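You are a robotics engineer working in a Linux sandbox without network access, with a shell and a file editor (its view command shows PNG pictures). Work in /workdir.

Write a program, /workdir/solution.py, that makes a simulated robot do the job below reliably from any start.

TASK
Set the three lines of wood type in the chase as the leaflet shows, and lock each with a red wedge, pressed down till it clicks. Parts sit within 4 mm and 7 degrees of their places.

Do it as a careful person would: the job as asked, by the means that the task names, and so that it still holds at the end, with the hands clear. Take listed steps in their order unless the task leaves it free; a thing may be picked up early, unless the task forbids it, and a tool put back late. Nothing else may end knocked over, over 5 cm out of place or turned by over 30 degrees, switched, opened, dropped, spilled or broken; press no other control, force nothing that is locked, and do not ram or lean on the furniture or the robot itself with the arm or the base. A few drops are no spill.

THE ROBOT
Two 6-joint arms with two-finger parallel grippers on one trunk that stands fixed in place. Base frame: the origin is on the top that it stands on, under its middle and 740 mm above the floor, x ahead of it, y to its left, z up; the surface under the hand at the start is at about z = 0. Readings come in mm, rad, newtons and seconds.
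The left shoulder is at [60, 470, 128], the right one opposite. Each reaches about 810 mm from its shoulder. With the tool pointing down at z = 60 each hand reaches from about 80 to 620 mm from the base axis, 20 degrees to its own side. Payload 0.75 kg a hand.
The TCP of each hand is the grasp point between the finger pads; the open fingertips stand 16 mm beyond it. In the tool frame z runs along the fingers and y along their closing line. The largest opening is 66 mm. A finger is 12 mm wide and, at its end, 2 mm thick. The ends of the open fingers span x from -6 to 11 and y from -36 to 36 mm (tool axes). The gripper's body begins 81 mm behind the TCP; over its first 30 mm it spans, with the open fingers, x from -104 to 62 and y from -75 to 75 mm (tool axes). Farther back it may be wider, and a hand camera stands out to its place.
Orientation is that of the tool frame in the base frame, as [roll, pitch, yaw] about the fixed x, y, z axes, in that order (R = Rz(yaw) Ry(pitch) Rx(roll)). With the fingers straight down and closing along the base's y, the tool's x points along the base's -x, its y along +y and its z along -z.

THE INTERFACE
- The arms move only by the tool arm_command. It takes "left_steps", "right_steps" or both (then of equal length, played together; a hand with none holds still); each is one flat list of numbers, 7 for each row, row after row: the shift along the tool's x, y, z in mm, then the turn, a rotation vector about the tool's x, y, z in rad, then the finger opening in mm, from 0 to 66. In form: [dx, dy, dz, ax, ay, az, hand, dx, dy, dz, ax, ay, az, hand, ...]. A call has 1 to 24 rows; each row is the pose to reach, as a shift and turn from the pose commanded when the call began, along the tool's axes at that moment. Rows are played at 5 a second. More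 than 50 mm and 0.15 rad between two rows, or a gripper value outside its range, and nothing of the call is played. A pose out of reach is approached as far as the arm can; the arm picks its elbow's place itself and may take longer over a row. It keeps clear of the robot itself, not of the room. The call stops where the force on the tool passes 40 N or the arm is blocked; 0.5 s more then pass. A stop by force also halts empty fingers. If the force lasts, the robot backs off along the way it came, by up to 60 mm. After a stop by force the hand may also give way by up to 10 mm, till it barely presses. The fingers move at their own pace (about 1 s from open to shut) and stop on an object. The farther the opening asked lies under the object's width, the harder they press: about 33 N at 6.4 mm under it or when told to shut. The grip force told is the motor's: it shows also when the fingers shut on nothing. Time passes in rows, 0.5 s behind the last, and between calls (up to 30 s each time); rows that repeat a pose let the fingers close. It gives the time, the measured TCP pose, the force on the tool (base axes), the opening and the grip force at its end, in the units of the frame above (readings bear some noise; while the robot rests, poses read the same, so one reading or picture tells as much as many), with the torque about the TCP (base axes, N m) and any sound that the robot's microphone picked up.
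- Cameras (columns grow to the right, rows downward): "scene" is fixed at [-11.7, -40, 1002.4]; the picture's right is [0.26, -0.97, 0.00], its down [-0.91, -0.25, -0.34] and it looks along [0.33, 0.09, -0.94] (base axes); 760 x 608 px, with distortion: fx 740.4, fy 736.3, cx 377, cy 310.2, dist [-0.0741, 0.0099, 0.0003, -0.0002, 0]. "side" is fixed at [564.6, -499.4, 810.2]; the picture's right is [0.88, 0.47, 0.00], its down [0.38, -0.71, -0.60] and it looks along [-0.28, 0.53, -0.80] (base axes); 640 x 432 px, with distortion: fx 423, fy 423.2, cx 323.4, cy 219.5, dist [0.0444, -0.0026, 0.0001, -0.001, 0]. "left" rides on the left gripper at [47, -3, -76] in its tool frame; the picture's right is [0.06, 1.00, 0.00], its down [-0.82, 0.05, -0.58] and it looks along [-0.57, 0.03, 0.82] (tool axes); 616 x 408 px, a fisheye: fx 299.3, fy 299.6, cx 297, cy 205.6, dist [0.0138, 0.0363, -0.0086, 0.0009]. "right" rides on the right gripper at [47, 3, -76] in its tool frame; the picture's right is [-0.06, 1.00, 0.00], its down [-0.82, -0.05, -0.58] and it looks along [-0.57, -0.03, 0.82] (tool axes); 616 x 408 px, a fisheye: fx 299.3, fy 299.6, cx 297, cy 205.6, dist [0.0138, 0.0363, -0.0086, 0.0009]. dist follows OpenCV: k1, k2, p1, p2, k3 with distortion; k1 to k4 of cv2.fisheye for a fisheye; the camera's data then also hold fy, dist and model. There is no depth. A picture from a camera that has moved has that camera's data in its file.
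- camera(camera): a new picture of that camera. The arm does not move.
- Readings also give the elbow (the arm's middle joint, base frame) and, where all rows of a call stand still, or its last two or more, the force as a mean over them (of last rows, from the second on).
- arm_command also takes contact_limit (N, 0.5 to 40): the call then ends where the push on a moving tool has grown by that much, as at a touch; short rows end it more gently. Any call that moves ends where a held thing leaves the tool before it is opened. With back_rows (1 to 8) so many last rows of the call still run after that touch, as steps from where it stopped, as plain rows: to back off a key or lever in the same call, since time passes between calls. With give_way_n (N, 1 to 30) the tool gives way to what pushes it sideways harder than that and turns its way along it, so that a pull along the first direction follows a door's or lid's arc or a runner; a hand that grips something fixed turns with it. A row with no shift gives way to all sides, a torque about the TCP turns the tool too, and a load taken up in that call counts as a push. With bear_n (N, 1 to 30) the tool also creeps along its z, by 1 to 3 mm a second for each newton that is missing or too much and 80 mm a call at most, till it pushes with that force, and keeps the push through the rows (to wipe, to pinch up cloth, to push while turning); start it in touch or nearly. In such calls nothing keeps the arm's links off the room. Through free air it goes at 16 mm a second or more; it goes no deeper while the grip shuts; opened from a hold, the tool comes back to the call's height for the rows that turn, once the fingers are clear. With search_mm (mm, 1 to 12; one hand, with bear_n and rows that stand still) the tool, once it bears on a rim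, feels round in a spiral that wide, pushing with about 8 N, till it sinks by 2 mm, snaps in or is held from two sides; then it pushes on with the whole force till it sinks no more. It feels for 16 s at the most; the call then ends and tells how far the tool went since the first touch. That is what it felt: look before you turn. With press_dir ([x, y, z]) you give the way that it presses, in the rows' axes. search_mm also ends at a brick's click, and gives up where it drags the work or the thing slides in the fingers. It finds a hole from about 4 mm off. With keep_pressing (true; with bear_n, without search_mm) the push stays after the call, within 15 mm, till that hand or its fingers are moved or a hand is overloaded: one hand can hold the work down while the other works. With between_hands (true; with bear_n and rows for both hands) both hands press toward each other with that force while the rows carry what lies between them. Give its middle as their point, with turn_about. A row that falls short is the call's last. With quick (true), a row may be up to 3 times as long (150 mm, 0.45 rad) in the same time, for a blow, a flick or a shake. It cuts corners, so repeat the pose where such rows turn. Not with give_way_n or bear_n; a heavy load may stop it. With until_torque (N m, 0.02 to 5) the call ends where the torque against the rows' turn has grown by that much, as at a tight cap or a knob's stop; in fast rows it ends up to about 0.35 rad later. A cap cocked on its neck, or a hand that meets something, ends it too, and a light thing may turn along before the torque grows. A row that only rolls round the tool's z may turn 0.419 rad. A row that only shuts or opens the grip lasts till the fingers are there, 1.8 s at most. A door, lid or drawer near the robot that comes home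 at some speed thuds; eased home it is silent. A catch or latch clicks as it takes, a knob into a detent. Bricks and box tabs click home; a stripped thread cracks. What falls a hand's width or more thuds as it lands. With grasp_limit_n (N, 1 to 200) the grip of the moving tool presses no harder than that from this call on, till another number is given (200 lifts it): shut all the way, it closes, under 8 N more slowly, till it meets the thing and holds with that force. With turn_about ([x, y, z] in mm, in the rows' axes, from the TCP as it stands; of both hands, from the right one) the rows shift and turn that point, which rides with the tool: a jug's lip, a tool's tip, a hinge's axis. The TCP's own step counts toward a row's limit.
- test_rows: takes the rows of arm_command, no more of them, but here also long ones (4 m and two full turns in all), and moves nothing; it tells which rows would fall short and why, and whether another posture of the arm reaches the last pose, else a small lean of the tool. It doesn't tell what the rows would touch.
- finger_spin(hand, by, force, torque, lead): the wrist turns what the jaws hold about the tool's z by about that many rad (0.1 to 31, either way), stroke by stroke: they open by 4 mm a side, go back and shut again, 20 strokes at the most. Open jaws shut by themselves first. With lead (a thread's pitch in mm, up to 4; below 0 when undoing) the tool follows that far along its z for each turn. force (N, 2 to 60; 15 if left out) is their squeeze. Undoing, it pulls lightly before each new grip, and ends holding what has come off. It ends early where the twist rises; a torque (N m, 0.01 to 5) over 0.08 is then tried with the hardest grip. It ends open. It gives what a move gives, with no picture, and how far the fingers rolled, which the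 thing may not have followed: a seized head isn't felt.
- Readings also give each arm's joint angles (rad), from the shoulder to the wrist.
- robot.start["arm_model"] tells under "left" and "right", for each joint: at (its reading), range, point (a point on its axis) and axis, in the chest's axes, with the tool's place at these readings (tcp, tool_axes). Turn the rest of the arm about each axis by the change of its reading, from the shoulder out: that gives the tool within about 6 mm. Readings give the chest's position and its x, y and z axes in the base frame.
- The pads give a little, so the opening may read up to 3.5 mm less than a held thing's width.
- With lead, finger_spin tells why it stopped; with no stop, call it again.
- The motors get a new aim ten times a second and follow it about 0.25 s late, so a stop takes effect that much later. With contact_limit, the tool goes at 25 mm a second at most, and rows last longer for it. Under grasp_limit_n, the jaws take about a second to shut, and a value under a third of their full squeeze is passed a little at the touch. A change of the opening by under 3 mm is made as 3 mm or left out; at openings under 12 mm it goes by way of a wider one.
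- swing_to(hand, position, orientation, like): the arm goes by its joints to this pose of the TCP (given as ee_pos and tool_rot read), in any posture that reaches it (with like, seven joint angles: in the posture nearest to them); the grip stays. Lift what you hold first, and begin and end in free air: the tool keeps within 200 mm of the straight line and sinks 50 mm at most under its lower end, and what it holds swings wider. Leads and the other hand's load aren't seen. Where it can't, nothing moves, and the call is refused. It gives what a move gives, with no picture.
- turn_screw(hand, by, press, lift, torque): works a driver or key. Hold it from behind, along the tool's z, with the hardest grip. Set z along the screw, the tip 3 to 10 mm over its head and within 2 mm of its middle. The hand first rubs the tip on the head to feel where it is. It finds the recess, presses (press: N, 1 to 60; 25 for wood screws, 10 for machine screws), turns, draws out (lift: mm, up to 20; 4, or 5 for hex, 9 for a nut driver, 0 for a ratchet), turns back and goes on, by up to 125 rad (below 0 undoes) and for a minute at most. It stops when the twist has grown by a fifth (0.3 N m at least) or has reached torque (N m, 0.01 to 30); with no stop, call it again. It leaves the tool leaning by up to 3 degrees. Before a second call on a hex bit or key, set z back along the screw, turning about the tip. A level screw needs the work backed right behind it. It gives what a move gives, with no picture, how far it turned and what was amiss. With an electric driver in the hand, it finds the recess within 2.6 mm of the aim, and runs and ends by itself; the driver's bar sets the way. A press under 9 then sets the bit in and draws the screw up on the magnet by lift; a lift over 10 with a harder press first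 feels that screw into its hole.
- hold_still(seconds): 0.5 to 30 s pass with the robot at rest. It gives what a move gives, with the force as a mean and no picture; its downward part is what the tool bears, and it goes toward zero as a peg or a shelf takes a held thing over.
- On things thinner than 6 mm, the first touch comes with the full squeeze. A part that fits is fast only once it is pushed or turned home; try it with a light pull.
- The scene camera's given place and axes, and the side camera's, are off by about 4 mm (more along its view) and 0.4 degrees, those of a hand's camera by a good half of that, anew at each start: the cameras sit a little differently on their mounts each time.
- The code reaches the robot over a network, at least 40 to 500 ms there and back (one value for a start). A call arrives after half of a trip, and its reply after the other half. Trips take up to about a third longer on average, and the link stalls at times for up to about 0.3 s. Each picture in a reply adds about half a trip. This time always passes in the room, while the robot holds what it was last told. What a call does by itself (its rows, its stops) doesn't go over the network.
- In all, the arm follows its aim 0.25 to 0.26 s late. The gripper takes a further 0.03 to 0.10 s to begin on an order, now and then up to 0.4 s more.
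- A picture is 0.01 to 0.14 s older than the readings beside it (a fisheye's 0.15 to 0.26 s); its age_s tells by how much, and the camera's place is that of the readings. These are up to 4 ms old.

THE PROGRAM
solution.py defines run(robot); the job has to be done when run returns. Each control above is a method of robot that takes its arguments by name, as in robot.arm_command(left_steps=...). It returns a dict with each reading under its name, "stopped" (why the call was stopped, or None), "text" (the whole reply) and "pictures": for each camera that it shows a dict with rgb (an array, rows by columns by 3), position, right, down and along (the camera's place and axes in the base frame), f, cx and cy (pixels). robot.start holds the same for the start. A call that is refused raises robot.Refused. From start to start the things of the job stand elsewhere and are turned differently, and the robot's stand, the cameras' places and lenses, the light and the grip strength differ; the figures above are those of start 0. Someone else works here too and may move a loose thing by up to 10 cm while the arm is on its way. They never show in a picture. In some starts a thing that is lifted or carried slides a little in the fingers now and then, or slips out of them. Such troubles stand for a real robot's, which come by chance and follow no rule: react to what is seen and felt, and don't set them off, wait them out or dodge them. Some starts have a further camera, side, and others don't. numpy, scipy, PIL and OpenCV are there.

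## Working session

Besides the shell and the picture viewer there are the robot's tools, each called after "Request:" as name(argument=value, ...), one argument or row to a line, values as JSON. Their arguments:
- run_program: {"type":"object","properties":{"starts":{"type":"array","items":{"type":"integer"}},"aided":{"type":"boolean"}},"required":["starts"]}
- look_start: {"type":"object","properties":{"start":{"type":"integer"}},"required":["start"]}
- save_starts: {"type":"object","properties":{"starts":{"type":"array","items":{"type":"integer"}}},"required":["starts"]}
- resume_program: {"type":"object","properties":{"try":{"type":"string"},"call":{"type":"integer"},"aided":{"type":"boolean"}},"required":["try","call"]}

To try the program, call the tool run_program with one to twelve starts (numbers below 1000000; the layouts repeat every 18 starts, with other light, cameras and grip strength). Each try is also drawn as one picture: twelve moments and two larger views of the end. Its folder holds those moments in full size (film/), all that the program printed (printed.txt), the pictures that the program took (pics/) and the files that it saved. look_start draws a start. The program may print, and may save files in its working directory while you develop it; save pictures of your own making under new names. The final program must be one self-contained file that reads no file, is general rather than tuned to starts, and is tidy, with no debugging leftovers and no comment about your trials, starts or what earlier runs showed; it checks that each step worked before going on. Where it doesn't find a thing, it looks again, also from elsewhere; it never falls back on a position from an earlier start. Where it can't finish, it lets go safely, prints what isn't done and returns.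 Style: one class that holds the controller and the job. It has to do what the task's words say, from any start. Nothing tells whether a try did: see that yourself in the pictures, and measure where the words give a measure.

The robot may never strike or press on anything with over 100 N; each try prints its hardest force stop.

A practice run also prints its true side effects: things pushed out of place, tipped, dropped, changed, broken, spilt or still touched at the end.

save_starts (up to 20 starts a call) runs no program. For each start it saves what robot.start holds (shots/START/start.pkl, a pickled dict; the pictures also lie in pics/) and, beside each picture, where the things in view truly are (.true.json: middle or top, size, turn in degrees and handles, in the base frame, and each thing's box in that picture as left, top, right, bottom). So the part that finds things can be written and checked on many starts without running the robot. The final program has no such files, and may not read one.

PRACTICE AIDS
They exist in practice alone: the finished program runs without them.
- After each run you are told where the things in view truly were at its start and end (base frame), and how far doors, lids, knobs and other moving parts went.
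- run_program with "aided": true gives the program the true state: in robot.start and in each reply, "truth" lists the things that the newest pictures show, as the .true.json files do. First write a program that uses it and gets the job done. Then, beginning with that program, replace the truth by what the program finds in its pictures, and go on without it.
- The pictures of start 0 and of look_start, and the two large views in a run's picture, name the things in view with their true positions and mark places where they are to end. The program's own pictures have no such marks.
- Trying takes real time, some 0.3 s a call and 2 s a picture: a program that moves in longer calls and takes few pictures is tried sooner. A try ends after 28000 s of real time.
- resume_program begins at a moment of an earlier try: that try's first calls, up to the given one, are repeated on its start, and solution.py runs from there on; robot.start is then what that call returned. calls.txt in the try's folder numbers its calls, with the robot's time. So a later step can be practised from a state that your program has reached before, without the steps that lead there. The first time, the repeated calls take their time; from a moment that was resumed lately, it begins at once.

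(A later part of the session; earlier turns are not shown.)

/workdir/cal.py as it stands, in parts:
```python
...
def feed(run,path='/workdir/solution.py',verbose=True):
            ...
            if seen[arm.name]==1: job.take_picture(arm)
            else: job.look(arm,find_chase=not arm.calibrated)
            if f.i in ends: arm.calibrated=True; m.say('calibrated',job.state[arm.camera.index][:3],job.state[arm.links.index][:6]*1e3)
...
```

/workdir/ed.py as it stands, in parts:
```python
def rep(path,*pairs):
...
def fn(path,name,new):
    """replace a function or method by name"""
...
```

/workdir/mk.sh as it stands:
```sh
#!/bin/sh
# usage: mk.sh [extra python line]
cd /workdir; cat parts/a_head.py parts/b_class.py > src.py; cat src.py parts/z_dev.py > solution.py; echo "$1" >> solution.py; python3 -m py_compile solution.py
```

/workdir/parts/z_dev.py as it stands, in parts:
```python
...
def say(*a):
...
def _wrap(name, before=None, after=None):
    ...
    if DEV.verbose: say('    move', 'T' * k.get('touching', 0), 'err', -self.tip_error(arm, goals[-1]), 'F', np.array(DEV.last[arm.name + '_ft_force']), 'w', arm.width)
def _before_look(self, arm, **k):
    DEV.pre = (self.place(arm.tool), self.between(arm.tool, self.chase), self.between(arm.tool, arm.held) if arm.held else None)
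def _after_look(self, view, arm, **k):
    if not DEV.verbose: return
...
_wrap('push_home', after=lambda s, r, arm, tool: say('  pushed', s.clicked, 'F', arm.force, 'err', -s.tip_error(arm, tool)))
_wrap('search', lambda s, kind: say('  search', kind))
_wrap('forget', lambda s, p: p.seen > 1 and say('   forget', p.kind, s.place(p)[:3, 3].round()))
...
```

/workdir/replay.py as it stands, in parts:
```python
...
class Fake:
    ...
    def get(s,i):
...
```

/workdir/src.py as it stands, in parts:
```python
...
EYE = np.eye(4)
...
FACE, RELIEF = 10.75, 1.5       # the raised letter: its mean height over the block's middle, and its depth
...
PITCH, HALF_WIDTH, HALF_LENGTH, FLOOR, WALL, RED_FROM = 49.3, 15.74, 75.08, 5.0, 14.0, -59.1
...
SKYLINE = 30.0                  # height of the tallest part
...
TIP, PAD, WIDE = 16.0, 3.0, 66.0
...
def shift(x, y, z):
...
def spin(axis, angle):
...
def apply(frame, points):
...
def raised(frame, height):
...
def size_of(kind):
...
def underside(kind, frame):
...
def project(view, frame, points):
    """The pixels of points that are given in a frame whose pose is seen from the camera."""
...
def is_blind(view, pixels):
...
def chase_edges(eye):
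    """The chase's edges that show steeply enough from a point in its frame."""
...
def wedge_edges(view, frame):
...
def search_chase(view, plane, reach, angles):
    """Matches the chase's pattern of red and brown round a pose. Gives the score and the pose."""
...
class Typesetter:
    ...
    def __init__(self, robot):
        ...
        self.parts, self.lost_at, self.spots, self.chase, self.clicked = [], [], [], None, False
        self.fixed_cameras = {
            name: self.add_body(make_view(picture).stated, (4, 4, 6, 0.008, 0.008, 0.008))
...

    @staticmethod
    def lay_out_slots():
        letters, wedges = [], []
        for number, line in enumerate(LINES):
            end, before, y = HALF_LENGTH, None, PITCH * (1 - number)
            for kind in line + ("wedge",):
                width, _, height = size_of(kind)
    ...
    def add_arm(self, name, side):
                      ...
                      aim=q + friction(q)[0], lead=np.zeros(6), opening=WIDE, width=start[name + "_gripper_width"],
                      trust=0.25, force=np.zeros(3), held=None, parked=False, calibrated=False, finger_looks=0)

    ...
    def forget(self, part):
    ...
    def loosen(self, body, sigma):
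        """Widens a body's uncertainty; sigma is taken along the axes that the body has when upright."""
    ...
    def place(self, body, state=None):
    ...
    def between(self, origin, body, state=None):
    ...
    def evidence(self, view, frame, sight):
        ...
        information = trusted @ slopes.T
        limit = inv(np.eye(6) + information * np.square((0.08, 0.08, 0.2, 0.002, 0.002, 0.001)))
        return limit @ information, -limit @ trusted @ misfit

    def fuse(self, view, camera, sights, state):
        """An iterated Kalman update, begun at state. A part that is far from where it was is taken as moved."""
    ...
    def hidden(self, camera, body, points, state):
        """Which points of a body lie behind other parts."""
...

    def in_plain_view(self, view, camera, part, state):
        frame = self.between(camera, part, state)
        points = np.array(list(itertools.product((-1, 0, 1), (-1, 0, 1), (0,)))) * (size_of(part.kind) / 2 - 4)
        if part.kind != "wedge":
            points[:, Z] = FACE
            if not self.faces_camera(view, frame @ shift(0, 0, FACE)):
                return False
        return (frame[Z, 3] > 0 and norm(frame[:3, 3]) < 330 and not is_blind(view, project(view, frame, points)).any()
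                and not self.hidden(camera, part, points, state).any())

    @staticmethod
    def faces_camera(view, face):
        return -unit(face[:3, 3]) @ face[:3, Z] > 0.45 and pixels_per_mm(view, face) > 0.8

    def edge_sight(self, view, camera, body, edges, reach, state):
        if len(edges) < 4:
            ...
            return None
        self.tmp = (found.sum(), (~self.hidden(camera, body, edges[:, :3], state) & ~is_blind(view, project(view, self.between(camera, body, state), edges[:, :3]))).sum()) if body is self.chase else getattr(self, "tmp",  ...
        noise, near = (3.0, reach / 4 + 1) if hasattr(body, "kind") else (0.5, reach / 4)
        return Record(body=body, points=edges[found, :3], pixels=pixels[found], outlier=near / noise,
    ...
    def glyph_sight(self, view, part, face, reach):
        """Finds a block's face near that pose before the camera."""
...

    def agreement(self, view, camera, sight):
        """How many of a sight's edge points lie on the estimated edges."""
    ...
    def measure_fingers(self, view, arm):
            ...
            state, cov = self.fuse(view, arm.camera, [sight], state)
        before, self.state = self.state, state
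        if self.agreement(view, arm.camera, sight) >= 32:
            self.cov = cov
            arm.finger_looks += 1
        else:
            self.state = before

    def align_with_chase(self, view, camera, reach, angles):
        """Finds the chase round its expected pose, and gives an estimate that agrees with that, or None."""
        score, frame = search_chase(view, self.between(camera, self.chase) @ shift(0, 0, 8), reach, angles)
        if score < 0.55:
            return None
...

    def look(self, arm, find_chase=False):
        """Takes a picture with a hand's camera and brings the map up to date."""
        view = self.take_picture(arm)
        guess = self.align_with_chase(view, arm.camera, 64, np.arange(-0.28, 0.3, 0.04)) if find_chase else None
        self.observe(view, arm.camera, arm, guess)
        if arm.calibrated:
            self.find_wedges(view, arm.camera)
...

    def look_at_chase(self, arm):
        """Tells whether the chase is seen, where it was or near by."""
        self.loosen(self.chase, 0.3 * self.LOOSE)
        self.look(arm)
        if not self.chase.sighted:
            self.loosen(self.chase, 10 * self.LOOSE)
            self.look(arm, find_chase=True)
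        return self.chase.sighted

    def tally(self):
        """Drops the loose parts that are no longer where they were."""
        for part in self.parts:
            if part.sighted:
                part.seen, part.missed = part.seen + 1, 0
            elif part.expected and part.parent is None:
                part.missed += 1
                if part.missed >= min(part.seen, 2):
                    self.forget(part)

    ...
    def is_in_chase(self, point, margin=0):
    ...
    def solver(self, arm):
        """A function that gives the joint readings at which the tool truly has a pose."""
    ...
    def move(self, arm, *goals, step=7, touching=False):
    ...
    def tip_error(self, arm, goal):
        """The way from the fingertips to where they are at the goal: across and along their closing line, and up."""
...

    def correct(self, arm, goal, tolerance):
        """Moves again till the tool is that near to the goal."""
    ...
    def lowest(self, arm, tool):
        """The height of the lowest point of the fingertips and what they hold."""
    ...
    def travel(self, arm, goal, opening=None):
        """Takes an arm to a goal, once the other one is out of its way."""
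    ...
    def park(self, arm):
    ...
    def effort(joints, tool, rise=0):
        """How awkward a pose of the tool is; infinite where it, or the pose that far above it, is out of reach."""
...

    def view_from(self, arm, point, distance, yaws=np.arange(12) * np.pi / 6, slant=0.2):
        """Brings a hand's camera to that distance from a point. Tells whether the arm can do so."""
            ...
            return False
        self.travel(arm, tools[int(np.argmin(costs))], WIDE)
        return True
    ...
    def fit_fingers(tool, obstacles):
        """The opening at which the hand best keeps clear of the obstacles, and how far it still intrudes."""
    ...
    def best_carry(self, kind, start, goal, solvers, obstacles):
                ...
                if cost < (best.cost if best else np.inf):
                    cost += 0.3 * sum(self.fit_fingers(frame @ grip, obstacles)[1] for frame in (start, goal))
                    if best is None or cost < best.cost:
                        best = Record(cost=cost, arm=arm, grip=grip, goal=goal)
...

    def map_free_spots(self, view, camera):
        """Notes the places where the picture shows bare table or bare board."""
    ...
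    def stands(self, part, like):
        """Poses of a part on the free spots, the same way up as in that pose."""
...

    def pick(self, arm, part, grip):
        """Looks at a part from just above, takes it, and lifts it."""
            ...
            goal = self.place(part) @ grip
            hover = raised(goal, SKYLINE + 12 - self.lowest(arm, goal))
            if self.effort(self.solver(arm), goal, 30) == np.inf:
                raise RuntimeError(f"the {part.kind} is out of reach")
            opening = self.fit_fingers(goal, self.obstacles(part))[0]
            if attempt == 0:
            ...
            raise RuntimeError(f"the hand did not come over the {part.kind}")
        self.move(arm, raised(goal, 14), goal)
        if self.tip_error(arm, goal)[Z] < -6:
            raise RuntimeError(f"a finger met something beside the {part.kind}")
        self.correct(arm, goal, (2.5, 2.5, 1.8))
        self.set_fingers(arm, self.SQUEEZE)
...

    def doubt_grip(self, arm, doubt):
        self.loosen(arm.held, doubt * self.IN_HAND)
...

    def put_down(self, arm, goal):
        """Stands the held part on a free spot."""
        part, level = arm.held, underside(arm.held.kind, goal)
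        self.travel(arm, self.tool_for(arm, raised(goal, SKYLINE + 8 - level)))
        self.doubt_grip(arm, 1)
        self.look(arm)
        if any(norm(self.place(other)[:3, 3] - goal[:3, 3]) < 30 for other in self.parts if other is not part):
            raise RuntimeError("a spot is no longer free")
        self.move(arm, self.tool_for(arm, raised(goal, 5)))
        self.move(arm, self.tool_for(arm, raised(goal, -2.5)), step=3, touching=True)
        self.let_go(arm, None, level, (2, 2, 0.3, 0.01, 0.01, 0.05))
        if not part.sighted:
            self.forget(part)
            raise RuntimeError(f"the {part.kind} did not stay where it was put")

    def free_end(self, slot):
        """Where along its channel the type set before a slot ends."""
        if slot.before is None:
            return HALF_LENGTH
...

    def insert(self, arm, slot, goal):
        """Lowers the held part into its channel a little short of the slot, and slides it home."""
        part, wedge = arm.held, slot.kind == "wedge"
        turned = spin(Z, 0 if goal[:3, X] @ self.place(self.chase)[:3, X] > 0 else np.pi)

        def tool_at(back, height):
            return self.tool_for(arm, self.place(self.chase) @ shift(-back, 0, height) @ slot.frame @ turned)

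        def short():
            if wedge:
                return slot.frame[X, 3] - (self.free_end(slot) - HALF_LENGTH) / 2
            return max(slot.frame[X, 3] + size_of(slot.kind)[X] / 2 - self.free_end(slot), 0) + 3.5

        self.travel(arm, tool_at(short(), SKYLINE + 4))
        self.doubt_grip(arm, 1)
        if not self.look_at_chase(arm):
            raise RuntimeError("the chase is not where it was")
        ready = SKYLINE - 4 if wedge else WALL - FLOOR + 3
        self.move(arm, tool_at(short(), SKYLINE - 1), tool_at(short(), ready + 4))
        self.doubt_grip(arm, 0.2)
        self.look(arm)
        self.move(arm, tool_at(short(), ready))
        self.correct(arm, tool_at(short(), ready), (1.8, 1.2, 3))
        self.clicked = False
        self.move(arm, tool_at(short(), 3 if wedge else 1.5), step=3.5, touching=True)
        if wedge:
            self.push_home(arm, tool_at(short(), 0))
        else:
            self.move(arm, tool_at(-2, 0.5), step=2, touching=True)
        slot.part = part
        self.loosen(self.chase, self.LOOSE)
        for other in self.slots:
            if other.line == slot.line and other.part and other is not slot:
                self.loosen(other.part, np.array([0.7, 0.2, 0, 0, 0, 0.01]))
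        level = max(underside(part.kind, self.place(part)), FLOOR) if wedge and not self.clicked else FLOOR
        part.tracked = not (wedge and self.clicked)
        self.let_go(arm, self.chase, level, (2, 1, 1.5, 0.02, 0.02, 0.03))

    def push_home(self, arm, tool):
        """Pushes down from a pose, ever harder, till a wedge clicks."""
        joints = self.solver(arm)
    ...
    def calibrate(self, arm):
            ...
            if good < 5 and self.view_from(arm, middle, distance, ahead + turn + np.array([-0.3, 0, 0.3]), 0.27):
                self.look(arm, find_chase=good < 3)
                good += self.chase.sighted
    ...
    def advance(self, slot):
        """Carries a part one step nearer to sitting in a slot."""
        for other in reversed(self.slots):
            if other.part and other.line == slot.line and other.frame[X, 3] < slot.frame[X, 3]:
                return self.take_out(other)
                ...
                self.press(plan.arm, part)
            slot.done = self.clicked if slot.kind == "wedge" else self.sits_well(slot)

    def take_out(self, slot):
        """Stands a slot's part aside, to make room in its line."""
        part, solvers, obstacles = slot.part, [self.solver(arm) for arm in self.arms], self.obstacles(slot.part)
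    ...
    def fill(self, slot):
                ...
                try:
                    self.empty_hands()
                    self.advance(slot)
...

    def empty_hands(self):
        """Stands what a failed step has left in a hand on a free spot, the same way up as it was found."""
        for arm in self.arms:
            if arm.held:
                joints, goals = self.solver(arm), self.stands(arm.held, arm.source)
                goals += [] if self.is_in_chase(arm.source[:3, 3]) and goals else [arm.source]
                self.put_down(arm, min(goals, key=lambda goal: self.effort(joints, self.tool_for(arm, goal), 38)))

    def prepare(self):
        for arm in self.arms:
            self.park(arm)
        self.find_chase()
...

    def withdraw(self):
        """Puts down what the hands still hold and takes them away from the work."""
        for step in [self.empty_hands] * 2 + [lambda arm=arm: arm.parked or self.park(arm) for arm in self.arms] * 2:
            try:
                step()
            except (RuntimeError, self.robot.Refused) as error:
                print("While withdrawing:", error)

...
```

```bash
cd /workdir && python3 - <<'E'
from ed import *
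rep(B,'''        self.tmp = (found.sum(), (~self.hidden(camera, body, edges[:, :3], state) & ~is_blind(view, project(view, self.between(camera, body, state), edges[:, :3]))).sum()) if body is self.chase else getattr(self, "tmp", 0)
''','',
'''        limit = inv(np.eye(6) + information * np.square((0.08, 0.08, 0.2, 0.002, 0.002, 0.001)))
''','''        bias = np.array([0.08, 0.08, 0.2, 0.002, 0.002, 0.001]) * max(norm(frame[:3, 3]) / 190, 1) ** 2
        limit = inv(np.eye(6) + information * bias ** 2)
''')
fn(B,'in_plain_view','''
    def in_plain_view(self, view, camera, part, state):
        frame = self.between(camera, part, state)
        points = np.array(list(itertools.product((-1, 0, 1), (-1, 0, 1), (0,)))) * (size_of(part.kind) / 2 - 4)
        if part.kind != "wedge":
            points[:, Z] = FACE
            if not self.faces_camera(view, frame @ shift(0, 0, FACE)):
                return False
        return (self.is_near(frame) and not is_blind(view, project(view, frame, points)).any()
                and not self.hidden(camera, part, points, state).any())

    @staticmethod
    def is_near(frame):
        return frame[Z, 3] > 30 and norm(frame[:3, 3]) < 330
''')
fn(B,'agreement','''
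    def agreement(self, view, camera, sight, state):
        """How many of a sight's edge points lie on the estimated edges."""
        if sight is None:
            return 0
        pixels = project(view, self.between(camera, sight.body, state), sight.points)
        return int((abs(sight.weights @ (pixels - sight.pixels).ravel()) < 1.6 * sight.outlier).sum())
''')
fn(B,'observe','''
    def track(self, view, camera, bodies, state):
        """Looks for bodies ever nearer to the estimate. Gives their sights and the filter's update."""
        known, doubts, sights = {}, {}, {}
        for body in bodies:
            motion = self.motion(camera, body, self.state, known)
            sigma = np.sqrt(np.diag(motion @ self.cov @ motion.T))
            doubts[id(body)] = 3 * np.hypot(sigma[:3].max(), sigma[5] * (70 if body is self.chase else 10))
        for stage in range(4):
            for body in bodies:
                frame, doubt = self.between(camera, body, state), doubts[id(body)]
                reach = max(3, int(min(doubt * view.focal[0] / norm(frame[:3, 3]) + 4, 16) / 1.8 ** stage))
                if body is self.chase:
                    edges = chase_edges(inv(frame)[:3, 3])
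                    sights[id(body)] = self.edge_sight(view, camera, body, edges, reach, state)
                elif body.kind == "wedge" and self.is_near(frame):
                    edges = wedge_edges(view, frame)
                    if body.parent is self.chase:
                        edges = edges[apply(self.between(self.chase, body, state), edges[:, :3])[:, Z] > WALL + 1]
                    sights[id(body)] = self.edge_sight(view, camera, body, edges, reach, state)
                elif stage < 2 and not sights.get(id(body)) and self.in_plain_view(view, camera, body, state):
                    sights[id(body)] = self.glyph_sight(view, body, frame @ shift(0, 0, FACE), int(min(doubt + 3, 18)))
            state, cov = self.fuse(view, camera, [sight for sight in sights.values() if sight], state)
        return sights, state, cov

    def observe(self, view, camera, guess=None):
        """Updates the filter with all that a picture shows, but without the chase if its edges do not fit."""
        parts = [part for part in self.parts if part.tracked]
        sights, state, cov = self.track(view, camera, parts + [self.chase], self.state if guess is None else guess)
        edges = sights[id(self.chase)]
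        fitting = self.agreement(view, camera, edges, state)
        self.chase.sighted = fitting >= 18 and fitting >= 0.7 * len(edges.points)
        if not self.chase.sighted and (edges or guess is not None):
            sights, state, cov = self.track(view, camera, parts, self.state)
        self.state, self.cov = state, cov
        for part in self.parts:
            sight = sights.get(id(part))
            part.sighted = self.agreement(view, camera, sight, state) >= 8 if part.kind == "wedge" else bool(sight)
            part.expected = self.in_plain_view(view, camera, part, state)
''')
rep(B,'''        before, self.state = self.state, state
        if self.agreement(view, arm.camera, sight) >= 32:
            self.cov = cov
            arm.finger_looks += 1
        else:
            self.state = before
''','''        if self.agreement(view, arm.camera, sight, state) >= 32:
            self.state, self.cov = state, cov
            arm.finger_looks += 1
''','''        guess = self.align_with_chase(view, arm.camera, 64, np.arange(-0.28, 0.3, 0.04)) if find_chase else None
        self.observe(view, arm.camera, arm, guess)
''','''        self.observe(view, arm.camera, self.align_with_chase(view, arm.camera, sweep) if sweep else None)
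''','def look(self, arm, find_chase=False):','def look(self, arm, sweep=0):',
'''    def align_with_chase(self, view, camera, reach, angles):
        """Finds the chase round its expected pose, and gives an estimate that agrees with that, or None."""
        score, frame = search_chase(view, self.between(camera, self.chase) @ shift(0, 0, 8), reach, angles)
''','''    def align_with_chase(self, view, camera, sweep):
        """Finds the chase that far round its expected pose, and gives an estimate that agrees with it, or None."""
        angles = np.arange(-sweep, sweep + 1, 8) / 200
        score, frame = search_chase(view, self.between(camera, self.chase) @ shift(0, 0, 8), sweep, angles)
''','''                self.look(arm, find_chase=good < 3)''','''                self.look(arm, sweep=64)''',
'self.travel(arm, tools[int(np.argmin(costs))], WIDE)','self.travel(arm, tools[int(np.argmin(costs))], None if arm.held else WIDE)')
fn(B,'look_at_chase','''
    def look_at_chase(self, arm):
        """Tells whether the chase, or the type in it, is seen where it was."""
        self.loosen(self.chase, 0.3 * self.LOOSE)
        self.look(arm)
        return self.chase.sighted or sum(part.sighted for part in self.parts if part.parent is self.chase) > 2

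    def follow_chase(self, arm):
        """Looks for a chase that has been moved, from high above and from several sides."""
        middle = self.place(self.chase)[:3, 3]
        self.loosen(self.chase, (40, 40, 0, 0, 0, 0.3))
        for offset in ((0, 0, 0), (-50, 60, 0), (-50, -60, 0), (50, 0, 0)):
            if self.view_from(arm, middle + offset, 270):
                self.look(arm, sweep=128)
                if self.chase.sighted:
                    return
        raise RuntimeError("the chase is not where it was")
''')
# shunning
rep(B,'''calibrated=False, finger_looks=0)''','''calibrated=False, finger_looks=0,
                      failed=[])''',
'''        self.fixed_cameras = {''','''        self.attempt = None
        self.fixed_cameras = {''',
'''                    cost += 0.3 * sum(self.fit_fingers(frame @ grip, obstacles)[1] for frame in (start, goal))
''','''                    cost += sum(0.3 * self.fit_fingers(tool, obstacles)[1] + self.mistrust(arm, tool)
                                for tool in (start @ grip, goal @ grip))
''','''    def view_from(self''','''    @staticmethod
    def mistrust(arm, tool):
        """A cost for a pose of the tool that is like those at which steps have failed."""
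        return 3 * sum((abs(inv(tool) @ other - EYE) < (0.25, 0.25, 0.25, 25)).all() for other in arm.failed)

    def view_from(self''',
'''            hover = raised(goal, SKYLINE + 12 - self.lowest(arm, goal))
''','''            hover, self.attempt = raised(goal, SKYLINE + 12 - self.lowest(arm, goal)), (arm, goal)
''','''        self.move(arm, raised(goal, 14), goal)
        if self.tip_error(arm, goal)[Z] < -6:
            raise RuntimeError(f"a finger met something beside the {part.kind}")
''','''        self.lower(arm, raised(goal, 14), goal)
''','''    def correct(self''','''    def lower(self, arm, *goals, **options):
        """A move down that must not end on anything."""
        self.move(arm, *goals, **options)
        if self.tip_error(arm, goals[-1])[Z] < (-4.5 if arm.force[Z] > 10 else -7):
            raise RuntimeError(f"the {arm.name} hand met something on its way down")

    def correct(self''')
fn(B,'doubt_grip','''
    def find_in_hand(self, arm):
        """Makes sure that the last picture showed the held part, or else looks for it farther off."""
        if not arm.held.sighted:
            self.loosen(arm.held, 4 * self.IN_HAND)
            self.look(arm)
        return arm.held.sighted
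''')
fn(B,'put_down','''
    def put_down(self, arm, goal):
        """Stands the held part on a free spot."""
        part, level = arm.held, underside(arm.held.kind, goal)
        self.attempt = arm, self.tool_for(arm, goal)
        self.travel(arm, self.tool_for(arm, raised(goal, SKYLINE + 8 - level)))
        self.loosen(part, self.IN_HAND)
        self.look(arm)
        self.find_in_hand(arm)
        if self.room_at(goal[:3, 3], part) < 30:
            raise RuntimeError("a spot is no longer free")
        self.lower(arm, self.tool_for(arm, raised(goal, 5)))
        self.move(arm, self.tool_for(arm, raised(goal, -2.5)), step=3, touching=True)
        self.let_go(arm, None, level, (2, 2, 0.3, 0.01, 0.01, 0.05))
        if not part.sighted:
            self.forget(part)
            raise RuntimeError(f"the {part.kind} did not stay where it was put")
''')
fn(B,'free_spots','''
    def room_at(self, point, part):
        """How far a point is from the nearest part other than that one."""
        return min((norm(self.place(other)[:2, 3] - point[:2]) for other in self.parts if other is not part),
                   default=np.inf)

    def free_spots(self, part):
        """A few well spread spots clear of everything but that part: some for both arms, some near the part."""
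        def for_both(spot):
            return np.hypot(spot[X] - 60, abs(spot[Y]) + 470) + 3 * max(205 + 0.27 * abs(spot[Y]) - spot[X], 0)

        def near(spot):
            return norm(spot - start) + max(260 - spot[X], 0)

        start, chosen = self.place(part)[:3, 3], []
        others = np.array([self.place(other)[:2, 3] for other in self.parts if other is not part] + [(0, 0)])
        for count, order in ((5, for_both), (9, near)):
            for spot in sorted(self.spots, key=order):
                if (len(chosen) < count and all(norm(spot - other) > 50 for other in chosen) and spot[X] > 150
                        and norm(others - spot[:2], axis=1).min() > 55 and not self.is_in_chase(spot, 42)):
                    chosen.append(spot)
        return chosen
''')
fn(B,'insert','''
    def insert(self, arm, slot, goal):
        """Lowers the held part into its channel a little short of the slot, and slides it home."""
        part, wedge = arm.held, slot.kind == "wedge"
        turned = spin(Z, 0 if goal[:3, X] @ self.place(self.chase)[:3, X] > 0 else np.pi)

        def tool_at(back, height):
            return self.tool_for(arm, self.place(self.chase) @ shift(-back, 0, height) @ slot.frame @ turned)

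        def short():
            if wedge:
                return slot.frame[X, 3] - (self.free_end(slot) - HALF_LENGTH) / 2
            return max(slot.frame[X, 3] + size_of(slot.kind)[X] / 2 - self.free_end(slot), 0) + 3.5

        self.attempt = arm, tool_at(0, 0)
        self.travel(arm, tool_at(short(), SKYLINE + 4))
        self.loosen(part, self.IN_HAND)
        if not self.look_at_chase(arm):
            self.follow_chase(arm)
            self.check_reach(arm, tool_at(0, 0), part)
            self.travel(arm, tool_at(short(), SKYLINE + 4))
            self.look_at_chase(arm)
        if not self.find_in_hand(arm):
            raise RuntimeError(f"the {part.kind} sits askew in the fingers")
        ready = SKYLINE - 4 if wedge else WALL - FLOOR + 3
        self.lower(arm, tool_at(short(), SKYLINE - 1), tool_at(short(), ready + 4))
        self.loosen(part, 0.2 * self.IN_HAND)
        self.look(arm)
        self.move(arm, tool_at(short(), ready))
        self.correct(arm, tool_at(short(), ready), (1.8, 1.2, 3))
        self.clicked = False
        if wedge:
            self.move(arm, tool_at(short(), 3), step=3.5, touching=True)
            self.push_home(arm, tool_at(short(), 0))
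        else:
            self.lower(arm, tool_at(short(), 2), step=3.5, touching=True)
            for push in (2, 4, 6):
                self.move(arm, tool_at(-push, 1), step=2, touching=True)
                if self.between(self.chase, part)[X, 3] > slot.frame[X, 3] - 1.2:
                    break
        slot.part = part
        self.loosen(self.chase, self.LOOSE)
        for other in self.slots:
            if other.line == slot.line and other.part and other is not slot:
                self.loosen(other.part, np.array([0.7, 0.2, 0, 0, 0, 0.01]))
        level = max(underside(part.kind, self.place(part)), FLOOR) if wedge and not self.clicked else FLOOR
        part.tracked = not (wedge and self.clicked)
        self.let_go(arm, self.chase, level, (2, 1, 1.5, 0.02, 0.02, 0.03))
''')
rep(B,'''            if self.effort(self.solver(arm), goal, 30) == np.inf:
                raise RuntimeError(f"the {part.kind} is out of reach")
''','''            self.check_reach(arm, goal, part)
''','''    def pick(self''','''    def check_reach(self, arm, tool, part):
        if self.effort(self.solver(arm), tool, 30) == np.inf:
            raise RuntimeError(f"the {arm.name} arm does not reach far enough for the {part.kind}")

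    def pick(self''',
'''            slot.done = self.clicked if slot.kind == "wedge" else self.sits_well(slot)
''','''            slot.done = self.clicked if slot.kind == "wedge" else self.sits_well(slot)
            if not slot.done:
                raise RuntimeError(f"the {slot.kind} did not come to sit in its place")
''')
fn(B,'fill','''
    def persist(self, step, is_done, tries):
        """Repeats a step till it is done, and remembers the poses at which it failed."""
        trouble = None
        for _ in range(tries):
            try:
                self.attempt = None
                if not is_done():
                    step()
            except RuntimeError as error:
                trouble = error
                if self.attempt:
                    self.attempt[0].failed.append(self.attempt[1])
        if not is_done():
            raise trouble or RuntimeError("the steps lead nowhere")

    def fill(self, slot):
        """Works on a slot till its part sits in it."""
        self.persist(lambda: self.advance(slot), lambda: slot.done, 16)
''')
rep(B,'''        """Carries a part one step nearer to sitting in a slot."""
''','''        """Carries a part one step nearer to sitting in a slot."""
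        self.empty_hands()
''')
fn(B,'empty_hands','''
    def empty_hands(self):
        """Stands what a failed step has left in a hand on a free spot, the same way up as it was found."""
        for arm in self.arms:
            if arm.held:
                joints, goals = self.solver(arm), self.stands(arm.held, arm.source)
                goals += [] if self.is_in_chase(arm.source[:3, 3]) and goals else [arm.source]
                costs = [self.effort(joints, tool, 38) + self.mistrust(arm, tool)
                         for tool in (self.tool_for(arm, goal) for goal in goals)]
                self.put_down(arm, goals[int(np.argmin(costs))])
''')
fn(B,'withdraw','''
    def withdraw(self):
        """Puts down what the hands still hold and takes them away from the work."""
        self.persist(self.empty_hands, lambda: not any(arm.held for arm in self.arms), 8)
        for arm in self.arms:
            self.persist(lambda: self.park(arm), lambda: arm.parked, 3)
''')
fn(B,'run','''
    def set_type(self):
        self.prepare()
        self.complete([slot for slot in self.slots if slot.kind != "wedge"])
        self.complete(self.slots)

    def run(self):
        for stage in (self.set_type, self.withdraw):
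            try:
                stage()
            except (RuntimeError, self.robot.Refused) as error:
                print("Stopped:", error)
        for slot in self.slots:
            if not slot.done:
                print(f"Not done: the {slot.kind} of line {slot.line}.")
''')
rep(D,"def _before_look(self, arm, **k)","def _before_look(self, arm, *a, **k)","def _after_look(self, view, arm, **k)","def _after_look(self, view, arm, *a, **k)",
"_wrap('search',","_wrap('follow_chase', lambda s, arm: say('  follow_chase')); _wrap('lower')\n_wrap('search',")
E
sed -i 's/find_chase=not arm.calibrated/sweep=0 if arm.calibrated else 64/' cal.py; ./mk.sh; python3 -m pyflakes src.py 2>/dev/null; python3 cal.py 013_start113 | tail -45 | cut -c1-150
```

```text
[6 0s]     look r chase  miss: dtool [ 2.3 -7.9 -0.6 -1.3  0.7  7. ] 
[8 0s]     look r chase  miss: dtool [ 0.1 -0.9 -0.3 -0.3 -0.  -0. ] 
[10 0s]     look r chase  miss: dtool [ 0.6  0.  -0.  -0.2 -0.1 -0. ] 
[13 0s]     look r chase  miss: dtool [ 0.7 -0.2  1.   0.1  0.2 -0.1] 
[15 0s]     look r chase  miss: dtool [-0.7  0.4 -0.7 -0.   0.1  0. ] 
[15 0s] calibrated [-0.2  0.5  1.8] [-22.8  -3.8  -4.5  25.2  18.7  65.2]
[17 0s]     look r chase wR miss: dtool [-2.9 -3.8  2.   0.3 -0.1  0.1] 
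[19 0s]     look r chase wP miss: dtool [-0.5  0.6  0.2  0.  -0.1  0. ] 
[21 0s]     look r chase wRfAU miss: dtool [-0.4  0.3  0.4 -0.1 -0.   0. ] 
[23 0s]     look r chase RPfAT miss: dtool [ 0.3  0.7 -0.1  0.  -0.   0. ] 
[25 0s]     look r  UT miss: dtool [ 0.4  0.  -0.1 -0.   0.1  0.1] 
[27 0s]     look r   miss: dtool [-0.  0.  0.  0.  0. -0.] 
[29 0s]     look r chase UC miss: dtool [-0.3  0.3  0.1 -0.2 -0.   0. ] 
[31 0s]     look r chase wRPATCEE miss: dtool [-0.4 -0.2 -0.2 -0.1  0.2  0.1] 
[33 0s]     look r chase wRfACEE miss: dtool [-0.4 -0.1 -0.1 -0.1  0.1  0.1] 
[35 0s]     look r chase AE miss: dtool [ 0.2 -0.4  0.1 -0.   0.1  0. ] 
[39 0s]     look l chase  miss: dtool [-3.8 -3.7 -2.9  3.7 -2.5  6.2] 
[41 0s]     look l chase  miss:w dtool [2.2 0.4 3.7 0.1 1.3 0.4] 
[44 0s]     look l chase  miss: dtool [ 0.6 -0.4 -1.8  0.4  0.5 -0.1] 
[47 0s]     look l chase  miss:w dtool [-0.6  0.2 -1.2 -0.1 -0.3  0.1] 
[50 0s]     look l chase  miss:w dtool [-0.1  0.  -0.4  0.1 -0.1  0.2] 
[50 0s] calibrated [-0.9  2.8  4.3] [ 17.8  -2.6   1.1 -72.9 -38.9 127.2]
[53 0s]     look l chase lELT miss: dtool [ 4.6  2.9 -2.5 -0.1  0.3  0. ] 
[55 0s]     look l chase lELTwRAG miss: dtool [-2.  -0.  -0.3 -0.1  0.  -0. ] 
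[57 0s]     look l chase lLTwRAG miss: dtool [-1.2  0.2 -1.2 -0.1 -0.   0.1] 
[59 0s]     look l chase lwAG miss: dtool [-0.1  0.6 -0.3  0.   0.1  0.2] 
[61 0s]     look l  Aw miss: dtool [ 0.3  0.1 -0.1 -0.   0.  -0. ] 
[63 0s]     look l   miss: dtool [-0.  0.  0.  0.  0. -0.] 
[65 0s]     look l  AwE miss: dtool [-0.9 -0.1  0.1 -0.  -0.1 -0.1] 
[67 0s]     look l  GF miss: dtool [-0.4 -0.2  0.2 -0.  -0.  -0.1] 
[69 0s]     look l  lLRF miss: dtool [-0.5 -0.3  0.1 -0.1 -0.1  0.2] 
[71 0s]     look l   miss: dtool [-0. -0.  0. -0.  0.  0.] 
013_start113 A:6 A:6 C:6 E:6 E:6 E:6 E:6 F:7 G:6 L:6 P:6 R:6 R:6 T:6 T:6 U:6 fl:6 le:6 we:1 we:0 we:3
```

Request:
run_program(
  starts=[114,115,116,118,119,120],
)

```text
start 114: the program ran to its end; ended at 1436 s after 632 calls; force stops 0; side effects: none; picture: runs/014_start114/film.png
truly, at the start (base frame, mm): type chase middle [261.0, 68.0, 7.0], turned 179.0 degrees; letter t block middle [434.0, -207.0, 18.0], turned -40.0 degrees; letter e block middle [437.0, 379.0, 18.0], turned -90.0 degrees; letter a block middle [298.0, -186.0, 18.0], turned -129.0 degrees; letter r block middle [345.0, 389.0, 18.0], turned 74.0 degrees; leaf ornament middle [288.0, 379.0, 18.0], turned -5.0 degrees; flower ornament middle [329.0, -252.0, 18.0], turned 112.0 degrees; letter g block middle [332.0, 267.0, 18.0], turned 142.0 degrees; letter l block middle [281.0, 265.0, 18.0], turned -90.0 degrees; letter u block middle [463.0, -141.0, 18.0], turned -160.0 degrees; letter e block middle [415.0, -154.0, 18.0], turned -122.0 degrees; letter c block middle [364.0, -328.0, 18.0], turned 99.0 degrees; letter r block middle [256.0, -138.0, 18.0], turned -161.0 degrees; letter e block middle [363.0, 211.0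, 18.0], turned -99.0 degrees; letter a block middle [431.0, 267.0, 18.0], turned -99.0 degrees; letter t block middle [283.0, 200.0, 18.0], turned -148.0 degrees
truly, at the end (base frame, mm): type chase middle [261.0, 68.0, 7.0], turned 179.0 degrees; letter t block middle [196.0, 19.0, 17.0], turned 179.0 degrees; letter e block middle [241.0, 118.0, 17.0], turned 179.0 degrees; letter a block middle [263.0, 118.0, 17.0], turned 179.0 degrees; letter r block middle [219.0, 118.0, 17.0], turned 179.0 degrees; leaf ornament middle [295.0, 18.0, 17.0], turned 179.0 degrees; flower ornament middle [208.0, 69.0, 17.0], turned 179.0 degrees; letter g block middle [241.0, 69.0, 17.0], turned 179.0 degrees; letter l block middle [263.0, 68.0, 17.0], turned 179.0 degrees; letter u block middle [285.0, 68.0, 17.0], turned 179.0 degrees; letter e block middle [308.0, 117.0, 17.0], turned 179.0 degrees; letter c block middle [197.0, 119.0, 17.0], turned 179.0 degrees; letter r block middle [262.0, 18.0, 17.0], turned 179.0 degrees; letter e block middle [307.0, 68.0, 17.0], turned 179.0 degrees; letter a block middle [240.0, 19.0, 17.0], turned 179.0 degrees; letter t block middle [285.0, 117.0, 17.0], turned 179.0 degrees
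[632 1436s] END done 19 cpu 146 troubles 6

start 115: the program ran to its end; ended at 1055 s after 496 calls; force stops 0; side effects: none; picture: runs/014_start115/film.png
truly, at the start (base frame, mm): type chase middle [328.0, -42.0, 7.0], turned -87.0 degrees; letter t block middle [261.0, -435.0, 18.0], turned -135.0 degrees; letter e block middle [391.0, 161.0, 18.0], turned 127.0 degrees; letter a block middle [374.0, -303.0, 18.0], turned 165.0 degrees; letter r block middle [343.0, 298.0, 18.0], turned -62.0 degrees; leaf ornament middle [367.0, 94.0, 18.0], turned 172.0 degrees; flower ornament middle [367.0, -384.0, 18.0], turned -75.0 degrees; letter g block middle [452.0, 242.0, 18.0], turned 57.0 degrees; letter l block middle [305.0, 89.0, 18.0], turned 103.0 degrees; letter u block middle [440.0, -278.0, 18.0], turned 134.0 degrees; letter e block middle [439.0, -330.0, 18.0], turned 2.0 degrees; letter c block middle [436.0, -411.0, 18.0], turned -82.0 degrees; letter r block middle [259.0, -259.0, 18.0], turned 46.0 degrees; letter e block middle [277.0, 129.0, 18.0], turned -84.0 degrees; letter a block middle [456.0, 160.0, 18.0], turned -100.0 degrees; letter t block middle [327.0, 169.0, 18.0], turned 76.0 degrees
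truly, at the end (base frame, mm): type chase middle [328.0, -42.0, 7.0], turned -87.0 degrees; letter t block middle [380.0, -104.0, 17.0], turned -87.0 degrees; letter e block middle [326.0, 4.0, 17.0], turned -87.0 degrees; letter a block middle [378.0, -60.0, 17.0], turned -87.0 degrees; letter r block middle [281.0, -87.0, 17.0], turned -87.0 degrees; leaf ornament middle [376.0, -5.0, 17.0], turned -87.0 degrees; flower ornament middle [330.0, -95.0, 17.0], turned -87.0 degrees; letter g block middle [330.0, -62.0, 17.0], turned -87.0 degrees; letter l block middle [328.0, -40.0, 17.0], turned -87.0 degrees; letter u block middle [327.0, -18.0, 17.0], turned -87.0 degrees; letter e block middle [279.0, -65.0, 17.0], turned -87.0 degrees; letter c block middle [281.0, -109.0, 17.0], turned -87.0 degrees; letter r block middle [377.0, -38.0, 17.0], turned -87.0 degrees; letter e block middle [277.0, 1.0, 17.0], turned -87.0 degrees; letter a block middle [279.0, -43.0, 17.0], turned -87.0 degrees; letter t block middle [278.0, -21.0, 17.0], turned -87.0 degrees
[496 1055s] END done 19 cpu 102 troubles 1

start 116: the program ran to its end; ended at 939 s after 487 calls; force stops 0; side effects: none; picture: runs/014_start116/film.png
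truly, at the start (base frame, mm): type chase middle [260.0, 36.0, 7.0], turned 79.0 degrees; letter t block middle [286.0, -136.0, 18.0], turned 114.0 degrees; letter e block middle [279.0, 229.0, 18.0], turned -123.0 degrees; letter a block middle [364.0, -193.0, 18.0], turned -98.0 degrees; letter r block middle [355.0, 390.0, 18.0], turned -80.0 degrees; leaf ornament middle [279.0, 386.0, 18.0], turned -4.0 degrees; flower ornament middle [454.0, -307.0, 18.0], turned 12.0 degrees; letter g block middle [397.0, 324.0, 18.0], turned 2.0 degrees; letter l block middle [453.0, 403.0, 18.0], turned 145.0 degrees; letter u block middle [433.0, -139.0, 18.0], turned -93.0 degrees; letter e block middle [372.0, -238.0, 18.0], turned -141.0 degrees; letter c block middle [293.0, -286.0, 18.0], turned -158.0 degrees; letter r block middle [259.0, -205.0, 18.0], turned -133.0 degrees; letter e block middle [350.0, 201.0, 18.0], turned 83.0 degrees; letter a block middle [438.0, 278.0, 18.0], turned -166.0 degrees; letter t block middle [351.0, 274.0, 18.0], turned -87.0 degrees
truly, at the end (base frame, mm): type chase middle [260.0, 37.0, 7.0], turned 79.0 degrees; letter t block middle [304.0, 4.0, 17.0], turned 79.0 degrees; letter e block middle [312.0, 47.0, 17.0], turned 79.0 degrees; letter a block middle [308.0, 25.0, 17.0], turned 79.0 degrees; letter r block middle [211.0, 44.0, 17.0], turned 79.0 degrees; leaf ornament middle [204.0, 12.0, 17.0], turned 79.0 degrees; flower ornament middle [270.0, 88.0, 17.0], turned 79.0 degrees; letter g block middle [263.0, 56.0, 17.0], turned 79.0 degrees; letter l block middle [259.0, 35.0, 17.0], turned 79.0 degrees; letter u block middle [256.0, 12.0, 17.0], turned 79.0 degrees; letter e block middle [300.0, -18.0, 17.0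], turned 79.0 degrees; letter c block middle [320.0, 90.0, 17.0], turned 79.0 degrees; letter r block middle [317.0, 68.0, 17.0], turned 79.0 degrees; letter e block middle [219.0, 88.0, 17.0], turned 79.0 degrees; letter a block middle [215.0, 66.0, 17.0], turned 79.0 degrees; letter t block middle [223.0, 109.0, 17.0], turned 79.0 degrees
[487 939s] END done 19 cpu 96 troubles 1

start 118: the program ran to its end; ended at 1225 s after 507 calls; force stops 0; side effects: none; picture: runs/014_start118/film.png
truly, at the start (base frame, mm): type chase middle [372.0, 27.0, 7.0], turned -1.0 degrees; letter t block middle [409.0, -150.0, 18.0], turned -158.0 degrees; letter e block middle [461.0, 396.0, 18.0], turned 148.0 degrees; letter a block middle [504.0, -364.0, 12.0], turned 56.0 degrees; letter r block middle [364.0, 381.0, 18.0], turned -82.0 degrees; leaf ornament middle [288.0, 379.0, 18.0], turned -5.0 degrees; flower ornament middle [265.0, -310.0, 18.0], turned 32.0 degrees; letter g block middle [451.0, 337.0, 18.0], turned -64.0 degrees; letter l block middle [465.0, 213.0, 18.0], turned -26.0 degrees; letter u block middle [267.0, -189.0, 18.0], turned 47.0 degrees; letter e block middle [370.0, -194.0, 18.0], turned 91.0 degrees; letter c block middle [408.0, -314.0, 18.0], turned 178.0 degrees; letter r block middle [283.0, -248.0, 18.0], turned -178.0 degrees; letter e block middle [276.0, 191.0, 18.0], turned -82.0 degrees; letter a block middle [431.0, 267.0, 18.0], turned -99.0 degrees; letter t block middle [356.0, 265.0, 18.0], turned -89.0 degrees
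truly, at the end (base frame, mm): type chase middle [374.0, 28.0, 7.0], turned 0.0 degrees; letter t block middle [350.0, -21.0, 17.0], turned 0.0 degrees; letter e block middle [328.0, 27.0, 17.0], turned 0.0 degrees; letter a block middle [372.0, -20.0, 17.0], turned 0.0 degrees; letter r block middle [372.0, 77.0, 17.0], turned 0.0 degrees; leaf ornament middle [339.0, 77.0, 17.0], turned 0.0 degrees; flower ornament middle [427.0, 29.0, 17.0], turned -180.0 degrees; letter g block middle [394.0, 28.0, 17.0], turned 0.0 degrees; letter l block middle [372.0, 28.0, 17.0], turned 0.0 degrees; letter u block middle [350.0, 29.0, 17.0], turned 0.0 degrees; letter e block middle [394.0, -20.0, 17.0], turned 0.0 degrees; letter c block middle [438.0, -20.0, 17.0], turned 0.0 degrees; letter r block middle [416.0, -20.0, 17.0], turned 0.0 degrees; letter e block middle [416.0, 77.0, 17.0], turned 0.0 degrees; letter a block middle [394.0, 77.0, 17.0], turned 0.0 degrees; letter t block middle [438.0, 77.0, 17.0], turned 0.0 degrees
[507 1225s] END done 19 cpu 107 troubles 2

start 119: the program ran to its end; ended at 1418 s after 577 calls; force stops 0; side effects: none; picture: runs/014_start119/film.png
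truly, at the start (base frame, mm): type chase middle [367.0, -6.0, 7.0], turned -85.0 degrees; letter t block middle [459.0, -263.0, 18.0], turned 8.0 degrees; letter e block middle [304.0, 283.0, 18.0], turned -113.0 degrees; letter a block middle [355.0, -366.0, 18.0], turned 70.0 degrees; letter r block middle [364.0, 331.0, 18.0], turned -82.0 degrees; leaf ornament middle [288.0, 330.0, 18.0], turned -5.0 degrees; flower ornament middle [320.0, -302.0, 18.0], turned -151.0 degrees; letter g block middle [460.0, 267.0, 18.0], turned -154.0 degrees; letter l block middle [281.0, 215.0, 18.0], turned -90.0 degrees; letter u block middle [407.0, -184.0, 18.0], turned 49.0 degrees; letter e block middle [256.0, -346.0, 18.0], turned 150.0 degrees; letter c block middle [301.0, -371.0, 18.0], turned -149.0 degrees; letter r block middle [377.0, -286.0, 18.0], turned -13.0 degrees; letter e block middle [298.0, 173.0, 18.0], turned -23.0 degrees; letter a block middle [407.0, 232.0, 18.0], turned 71.0 degrees; letter t block middle [353.0, 186.0, 18.0], turned 174.0 degrees
truly, at the end (base frame, mm): type chase middle [367.0, -7.0, 7.0], turned -85.0 degrees; letter t block middle [421.0, -67.0, 17.0], turned -85.0 degrees; letter e block middle [363.0, 39.0, 17.0], turned -85.0 degrees; letter a block middle [418.0, -23.0, 17.0], turned -85.0 degrees; letter r block middle [321.0, -53.0, 17.0], turned -85.0 degrees; leaf ornament middle [414.0, 32.0, 17.0], turned -85.0 degrees; flower ornament middle [372.0, -60.0, 17.0], turned -85.0 degrees; letter g block middle [368.0, -27.0, 17.0], turned -85.0 degrees; letter l block middle [367.0, -5.0, 17.0], turned -85.0 degrees; letter u block middle [364.0, 17.0, 17.0], turned -85.0 degrees; letter e block middle [420.0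, -45.0, 17.0], turned -85.0 degrees; letter c block middle [322.0, -75.0, 17.0], turned -85.0 degrees; letter r block middle [416.0, -1.0, 17.0], turned -85.0 degrees; letter e block middle [314.0, 36.0, 17.0], turned -85.0 degrees; letter a block middle [318.0, -9.0, 17.0], turned -85.0 degrees; letter t block middle [316.0, 14.0, 17.0], turned -85.0 degrees
[577 1418s] END done 19 cpu 143 troubles 4

start 120: the program ran to its end; ended at 1182 s after 568 calls; force stops 0; side effects: none; picture: runs/014_start120/film.png
truly, at the start (base frame, mm): type chase middle [351.0, 47.0, 7.0], turned 85.0 degrees; letter t block middle [461.0, -209.0, 18.0], turned -84.0 degrees; letter e block middle [332.0, 282.0, 18.0], turned 100.0 degrees; letter a block middle [294.0, -180.0, 18.0], turned -12.0 degrees; letter r block middle [364.0, 381.0, 18.0], turned -82.0 degrees; leaf ornament middle [288.0, 379.0, 18.0], turned -5.0 degrees; flower ornament middle [406.0, -204.0, 18.0], turned -26.0 degrees; letter g block middle [375.0, 255.0, 18.0], turned 5.0 degrees; letter l block middle [281.0, 265.0, 18.0], turned -90.0 degrees; letter u block middle [340.0, -201.0, 18.0], turned 108.0 degrees; letter e block middle [265.0, -128.0, 18.0], turned 57.0 degrees; letter c block middle [450.0, -318.0, 18.0], turned -161.0 degrees; letter r block middle [288.0, -241.0, 18.0], turned 11.0 degrees; letter e block middle [434.0, 319.0, 18.0], turned 41.0 degrees; letter a block middle [434.0, 240.0, 18.0], turned -71.0 degrees; letter t block middle [305.0, 204.0, 18.0], turned 118.0 degrees
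truly, at the end (base frame, mm): type chase middle [351.0, 47.0, 7.0], turned 85.0 degrees; letter t block middle [399.0, 19.0, 17.0], turned 85.0 degrees; letter e block middle [305.0, 93.0, 17.0], turned 85.0 degrees; letter a block middle [399.0, 41.0, 17.0], turned 85.0 degrees; letter r block middle [301.0, 49.0, 17.0], turned 85.0 degrees; leaf ornament middle [299.0, 16.0, 17.0], turned 85.0 degrees; flower ornament middle [356.0, 100.0, 17.0], turned 85.0 degrees; letter g block middle [352.0, 67.0, 17.0], turned 85.0 degrees; letter l block middle [351.0, 45.0, 17.0], turned 85.0 degrees; letter u block middle [349.0, 23.0, 17.0], turned 85.0 degrees; letter e block middle [397.0, -3.0, 17.0], turned 86.0 degrees; letter c block middle [405.0, 107.0, 17.0], turned 85.0 degrees; letter r block middle [404.0, 85.0, 17.0], turned 85.0 degrees; letter e block middle [347.0, 1.0, 17.0], turned 85.0 degrees; letter a block middle [303.0, 71.0, 17.0], turned 85.0 degrees; letter t block middle [307.0, 115.0, 17.0], turned 85.0 degrees
[568 1182s] END done 19 cpu 110 troubles 3
```

```bash
cd /workdir; cp src.py tmp/src_v2.py; for s in 114 115 116 118 119 120; do echo == $s; grep -E "XX|!!|search|follow|audited" runs/014_start$s/dev.txt | grep -v "heard: snap'\]$" | cut -c1-190; done
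```

```text
== 114
[98 238s]    XX insert the E sits askew in the fingers
[166 389s]    XX pick the leaf is not where it was
[166 389s]   search leaf
[171 406s]    XX pick the leaf is not where it was
[171 406s]   search leaf
[182 435s]    XX insert the leaf sits askew in the fingers
[193 461s]    XX pick the leaf is not where it was
[193 461s]   search leaf
[360 809s]    XX insert the E sits askew in the fingers
[467 1042s] audited [] T[-0.   0.7 -0.4] E[-0.1  0.2 -0.2] A[-0.1 -0.1  0.1] R[-0.3  0.5 -0.2] leaf[-0.6  0.7 -0.3] flower[-0.2  0.2 -0.4] G[-0.4 -0.5 -0.3] L[-0.   0.2 -0.4] U[-0.2 -0.3 -0.
[631 1431s] audited [] T[-0.2  0.7 -0.3] E[-0.1  0.2 -0.3] A[-0.1 -0.1 -0.1] R[ 0.1  0.4 -0.3] leaf[ 0.5  0.5 -0.2] flower[-0.2  0.1 -0.3] G[-0.4 -0.5 -0.4] L[-0.1  0.1 -0.4] U[-0.3 -0.4 -0.
== 115
[139 314s]    XX pick the leaf is not where it was
[139 314s]   search leaf
[365 776s] audited [] T[ 0.4 -0.3 -0.4] E[ 0.2 -0.3 -0.2] A[ 0.5 -0.1 -0.1] R[ 0.3  0.6 -0.1] leaf[ 0.5  0.7 -0.2] flower[ 0.3 -0.7  0.3] G[-0.   0.6 -0.3] L[ 0.   0.7 -0.1] U[-0.1  0.3  0.1
[494 1045s] audited [] T[-0.1 -0.5 -0.4] E[-0.1 -0.2 -0.2] A[-0.  -0.2 -0.1] R[-0.1  0.7 -0.1] leaf[ 0.5  1.1 -0.2] flower[-0.6 -0.3  0.2] G[-0.5  0.7 -0.3] L[-0.4  0.8 -0.2] U[-0.4  0.3 -0.
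== 116
[205 394s]    XX insert the L sits askew in the fingers
[378 724s] audited [] T[-0.2  1.  -0.2] E[-0.3  1.  -0.3] A[-0.3  0.7  0. ] R[-0.1  0.9 -0.2] leaf[ 0.1  0.7 -0.3] flower[-0.1  0.2 -0.6] G[-0.5  1.3 -0.1] L[-0.2  1.2 -0.1] U[-0.6  0.2 -0. 
[486 934s] audited [] T[-0.   0.4 -0.2] E[-0.1  0.7 -0.3] A[-0.1  0.5 -0. ] R[ 0.1  0.7 -0.3] leaf[ 0.7  0.5 -0.3] flower[-0.1 -0.7 -0.5] G[-0.3  0.8 -0.2] L[-0.3  0.9 -0.2] U[-0.7 -0.3 -0.1
== 118
[198 474s]    XX pick the L is not where it was
[289 686s]    XX advance the R did not come to sit in its place
[385 913s] audited [] T[-0.1 -0.6  0.1] E[-0.2 -0.8  0.3] A[-0.1 -0.8 -0.1] R[-0.  -0.5 -0.3] leaf[ 0.3 -0.4 -0.3] flower[-0.3  0.2  0.2] G[-0.2 -0.4  0.1] L[-0.4 -0.5  0.1] U[-0.4  0.7 -0.2
[505 1215s] audited [] T[-0.1 -0.5  0. ] E[-0.1 -0.6  0.2] A[-0.1 -0.7 -0.2] R[-0.  -0.5 -0.3] leaf[ 0.6 -0.3 -0.3] flower[-0.   0.6  0.1] G[-0.1 -0.3 -0. ] L[-0.2 -0.2 -0. ] U[-0.2  0.8 -0.
== 119
[182 441s]    XX insert the G sits askew in the fingers
[228 552s]    XX pick the L is not where it was
[345 822s]    XX insert the A sits askew in the fingers
[357 852s]    XX pick the A is not where it was
[357 852s]   search A
[418 1003s] audited [] T[ 0.3 -0.4 -0.6] E[ 0.2  0.4 -0.5] A[ 0.1  0.3 -0.5] R[ 0.1  1.  -0.5] leaf[ 0.6  0.9 -0.4] flower[ 0.2  0.1 -0.5] G[ 0.1 -0.1 -0.4] L[-0.2  0.6 -0.3] U[-0.3 -0.6 -0.
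[576 1412s] audited [] T[ 0.4 -0.4 -0.7] E[ 0.3  0.5 -0.7] A[ 0.2  0.3 -0.6] R[ 0.1  1.  -0.7] leaf[ 0.6  0.7 -0.6] flower[ 0.4  0.2 -0.7] G[ 0.3 -0.  -0.7] L[ 0.   0.5 -0.5] U[ 0.1 -0.7 -0.
== 120
[338 701s]    XX advance the A did not come to sit in its place
[347 721s]    XX insert the A sits askew in the fingers
[409 840s]    XX advance the E did not come to sit in its place
[436 906s] audited [] T[ 0.5  0.7 -0.7] E[ 0.3  1.3 -0.7] A[ 0.2  0.8 -0.5] R[ 0.2  1.5 -0.5] leaf[ 0.4  0.4 -0.5] flower[ 0.3 -0.1 -0.5] G[-0.   0.8 -0.5] L[ 0.1 -0.3 -0.3] U[-0.2  0.3 -0.3
[567 1177s] audited [] T[-0.2  1.  -0.7] E[-0.5  1.6 -0.7] A[-0.6  1.1 -0.5] R[-0.5  1.6 -0.6] leaf[-0.2  0.4 -0.6] flower[-0.2  0.4 -0.5] G[-0.5  1.1 -0.6] L[-0.5 -0.1 -0.4] U[-0.7  0.3 -0.
```

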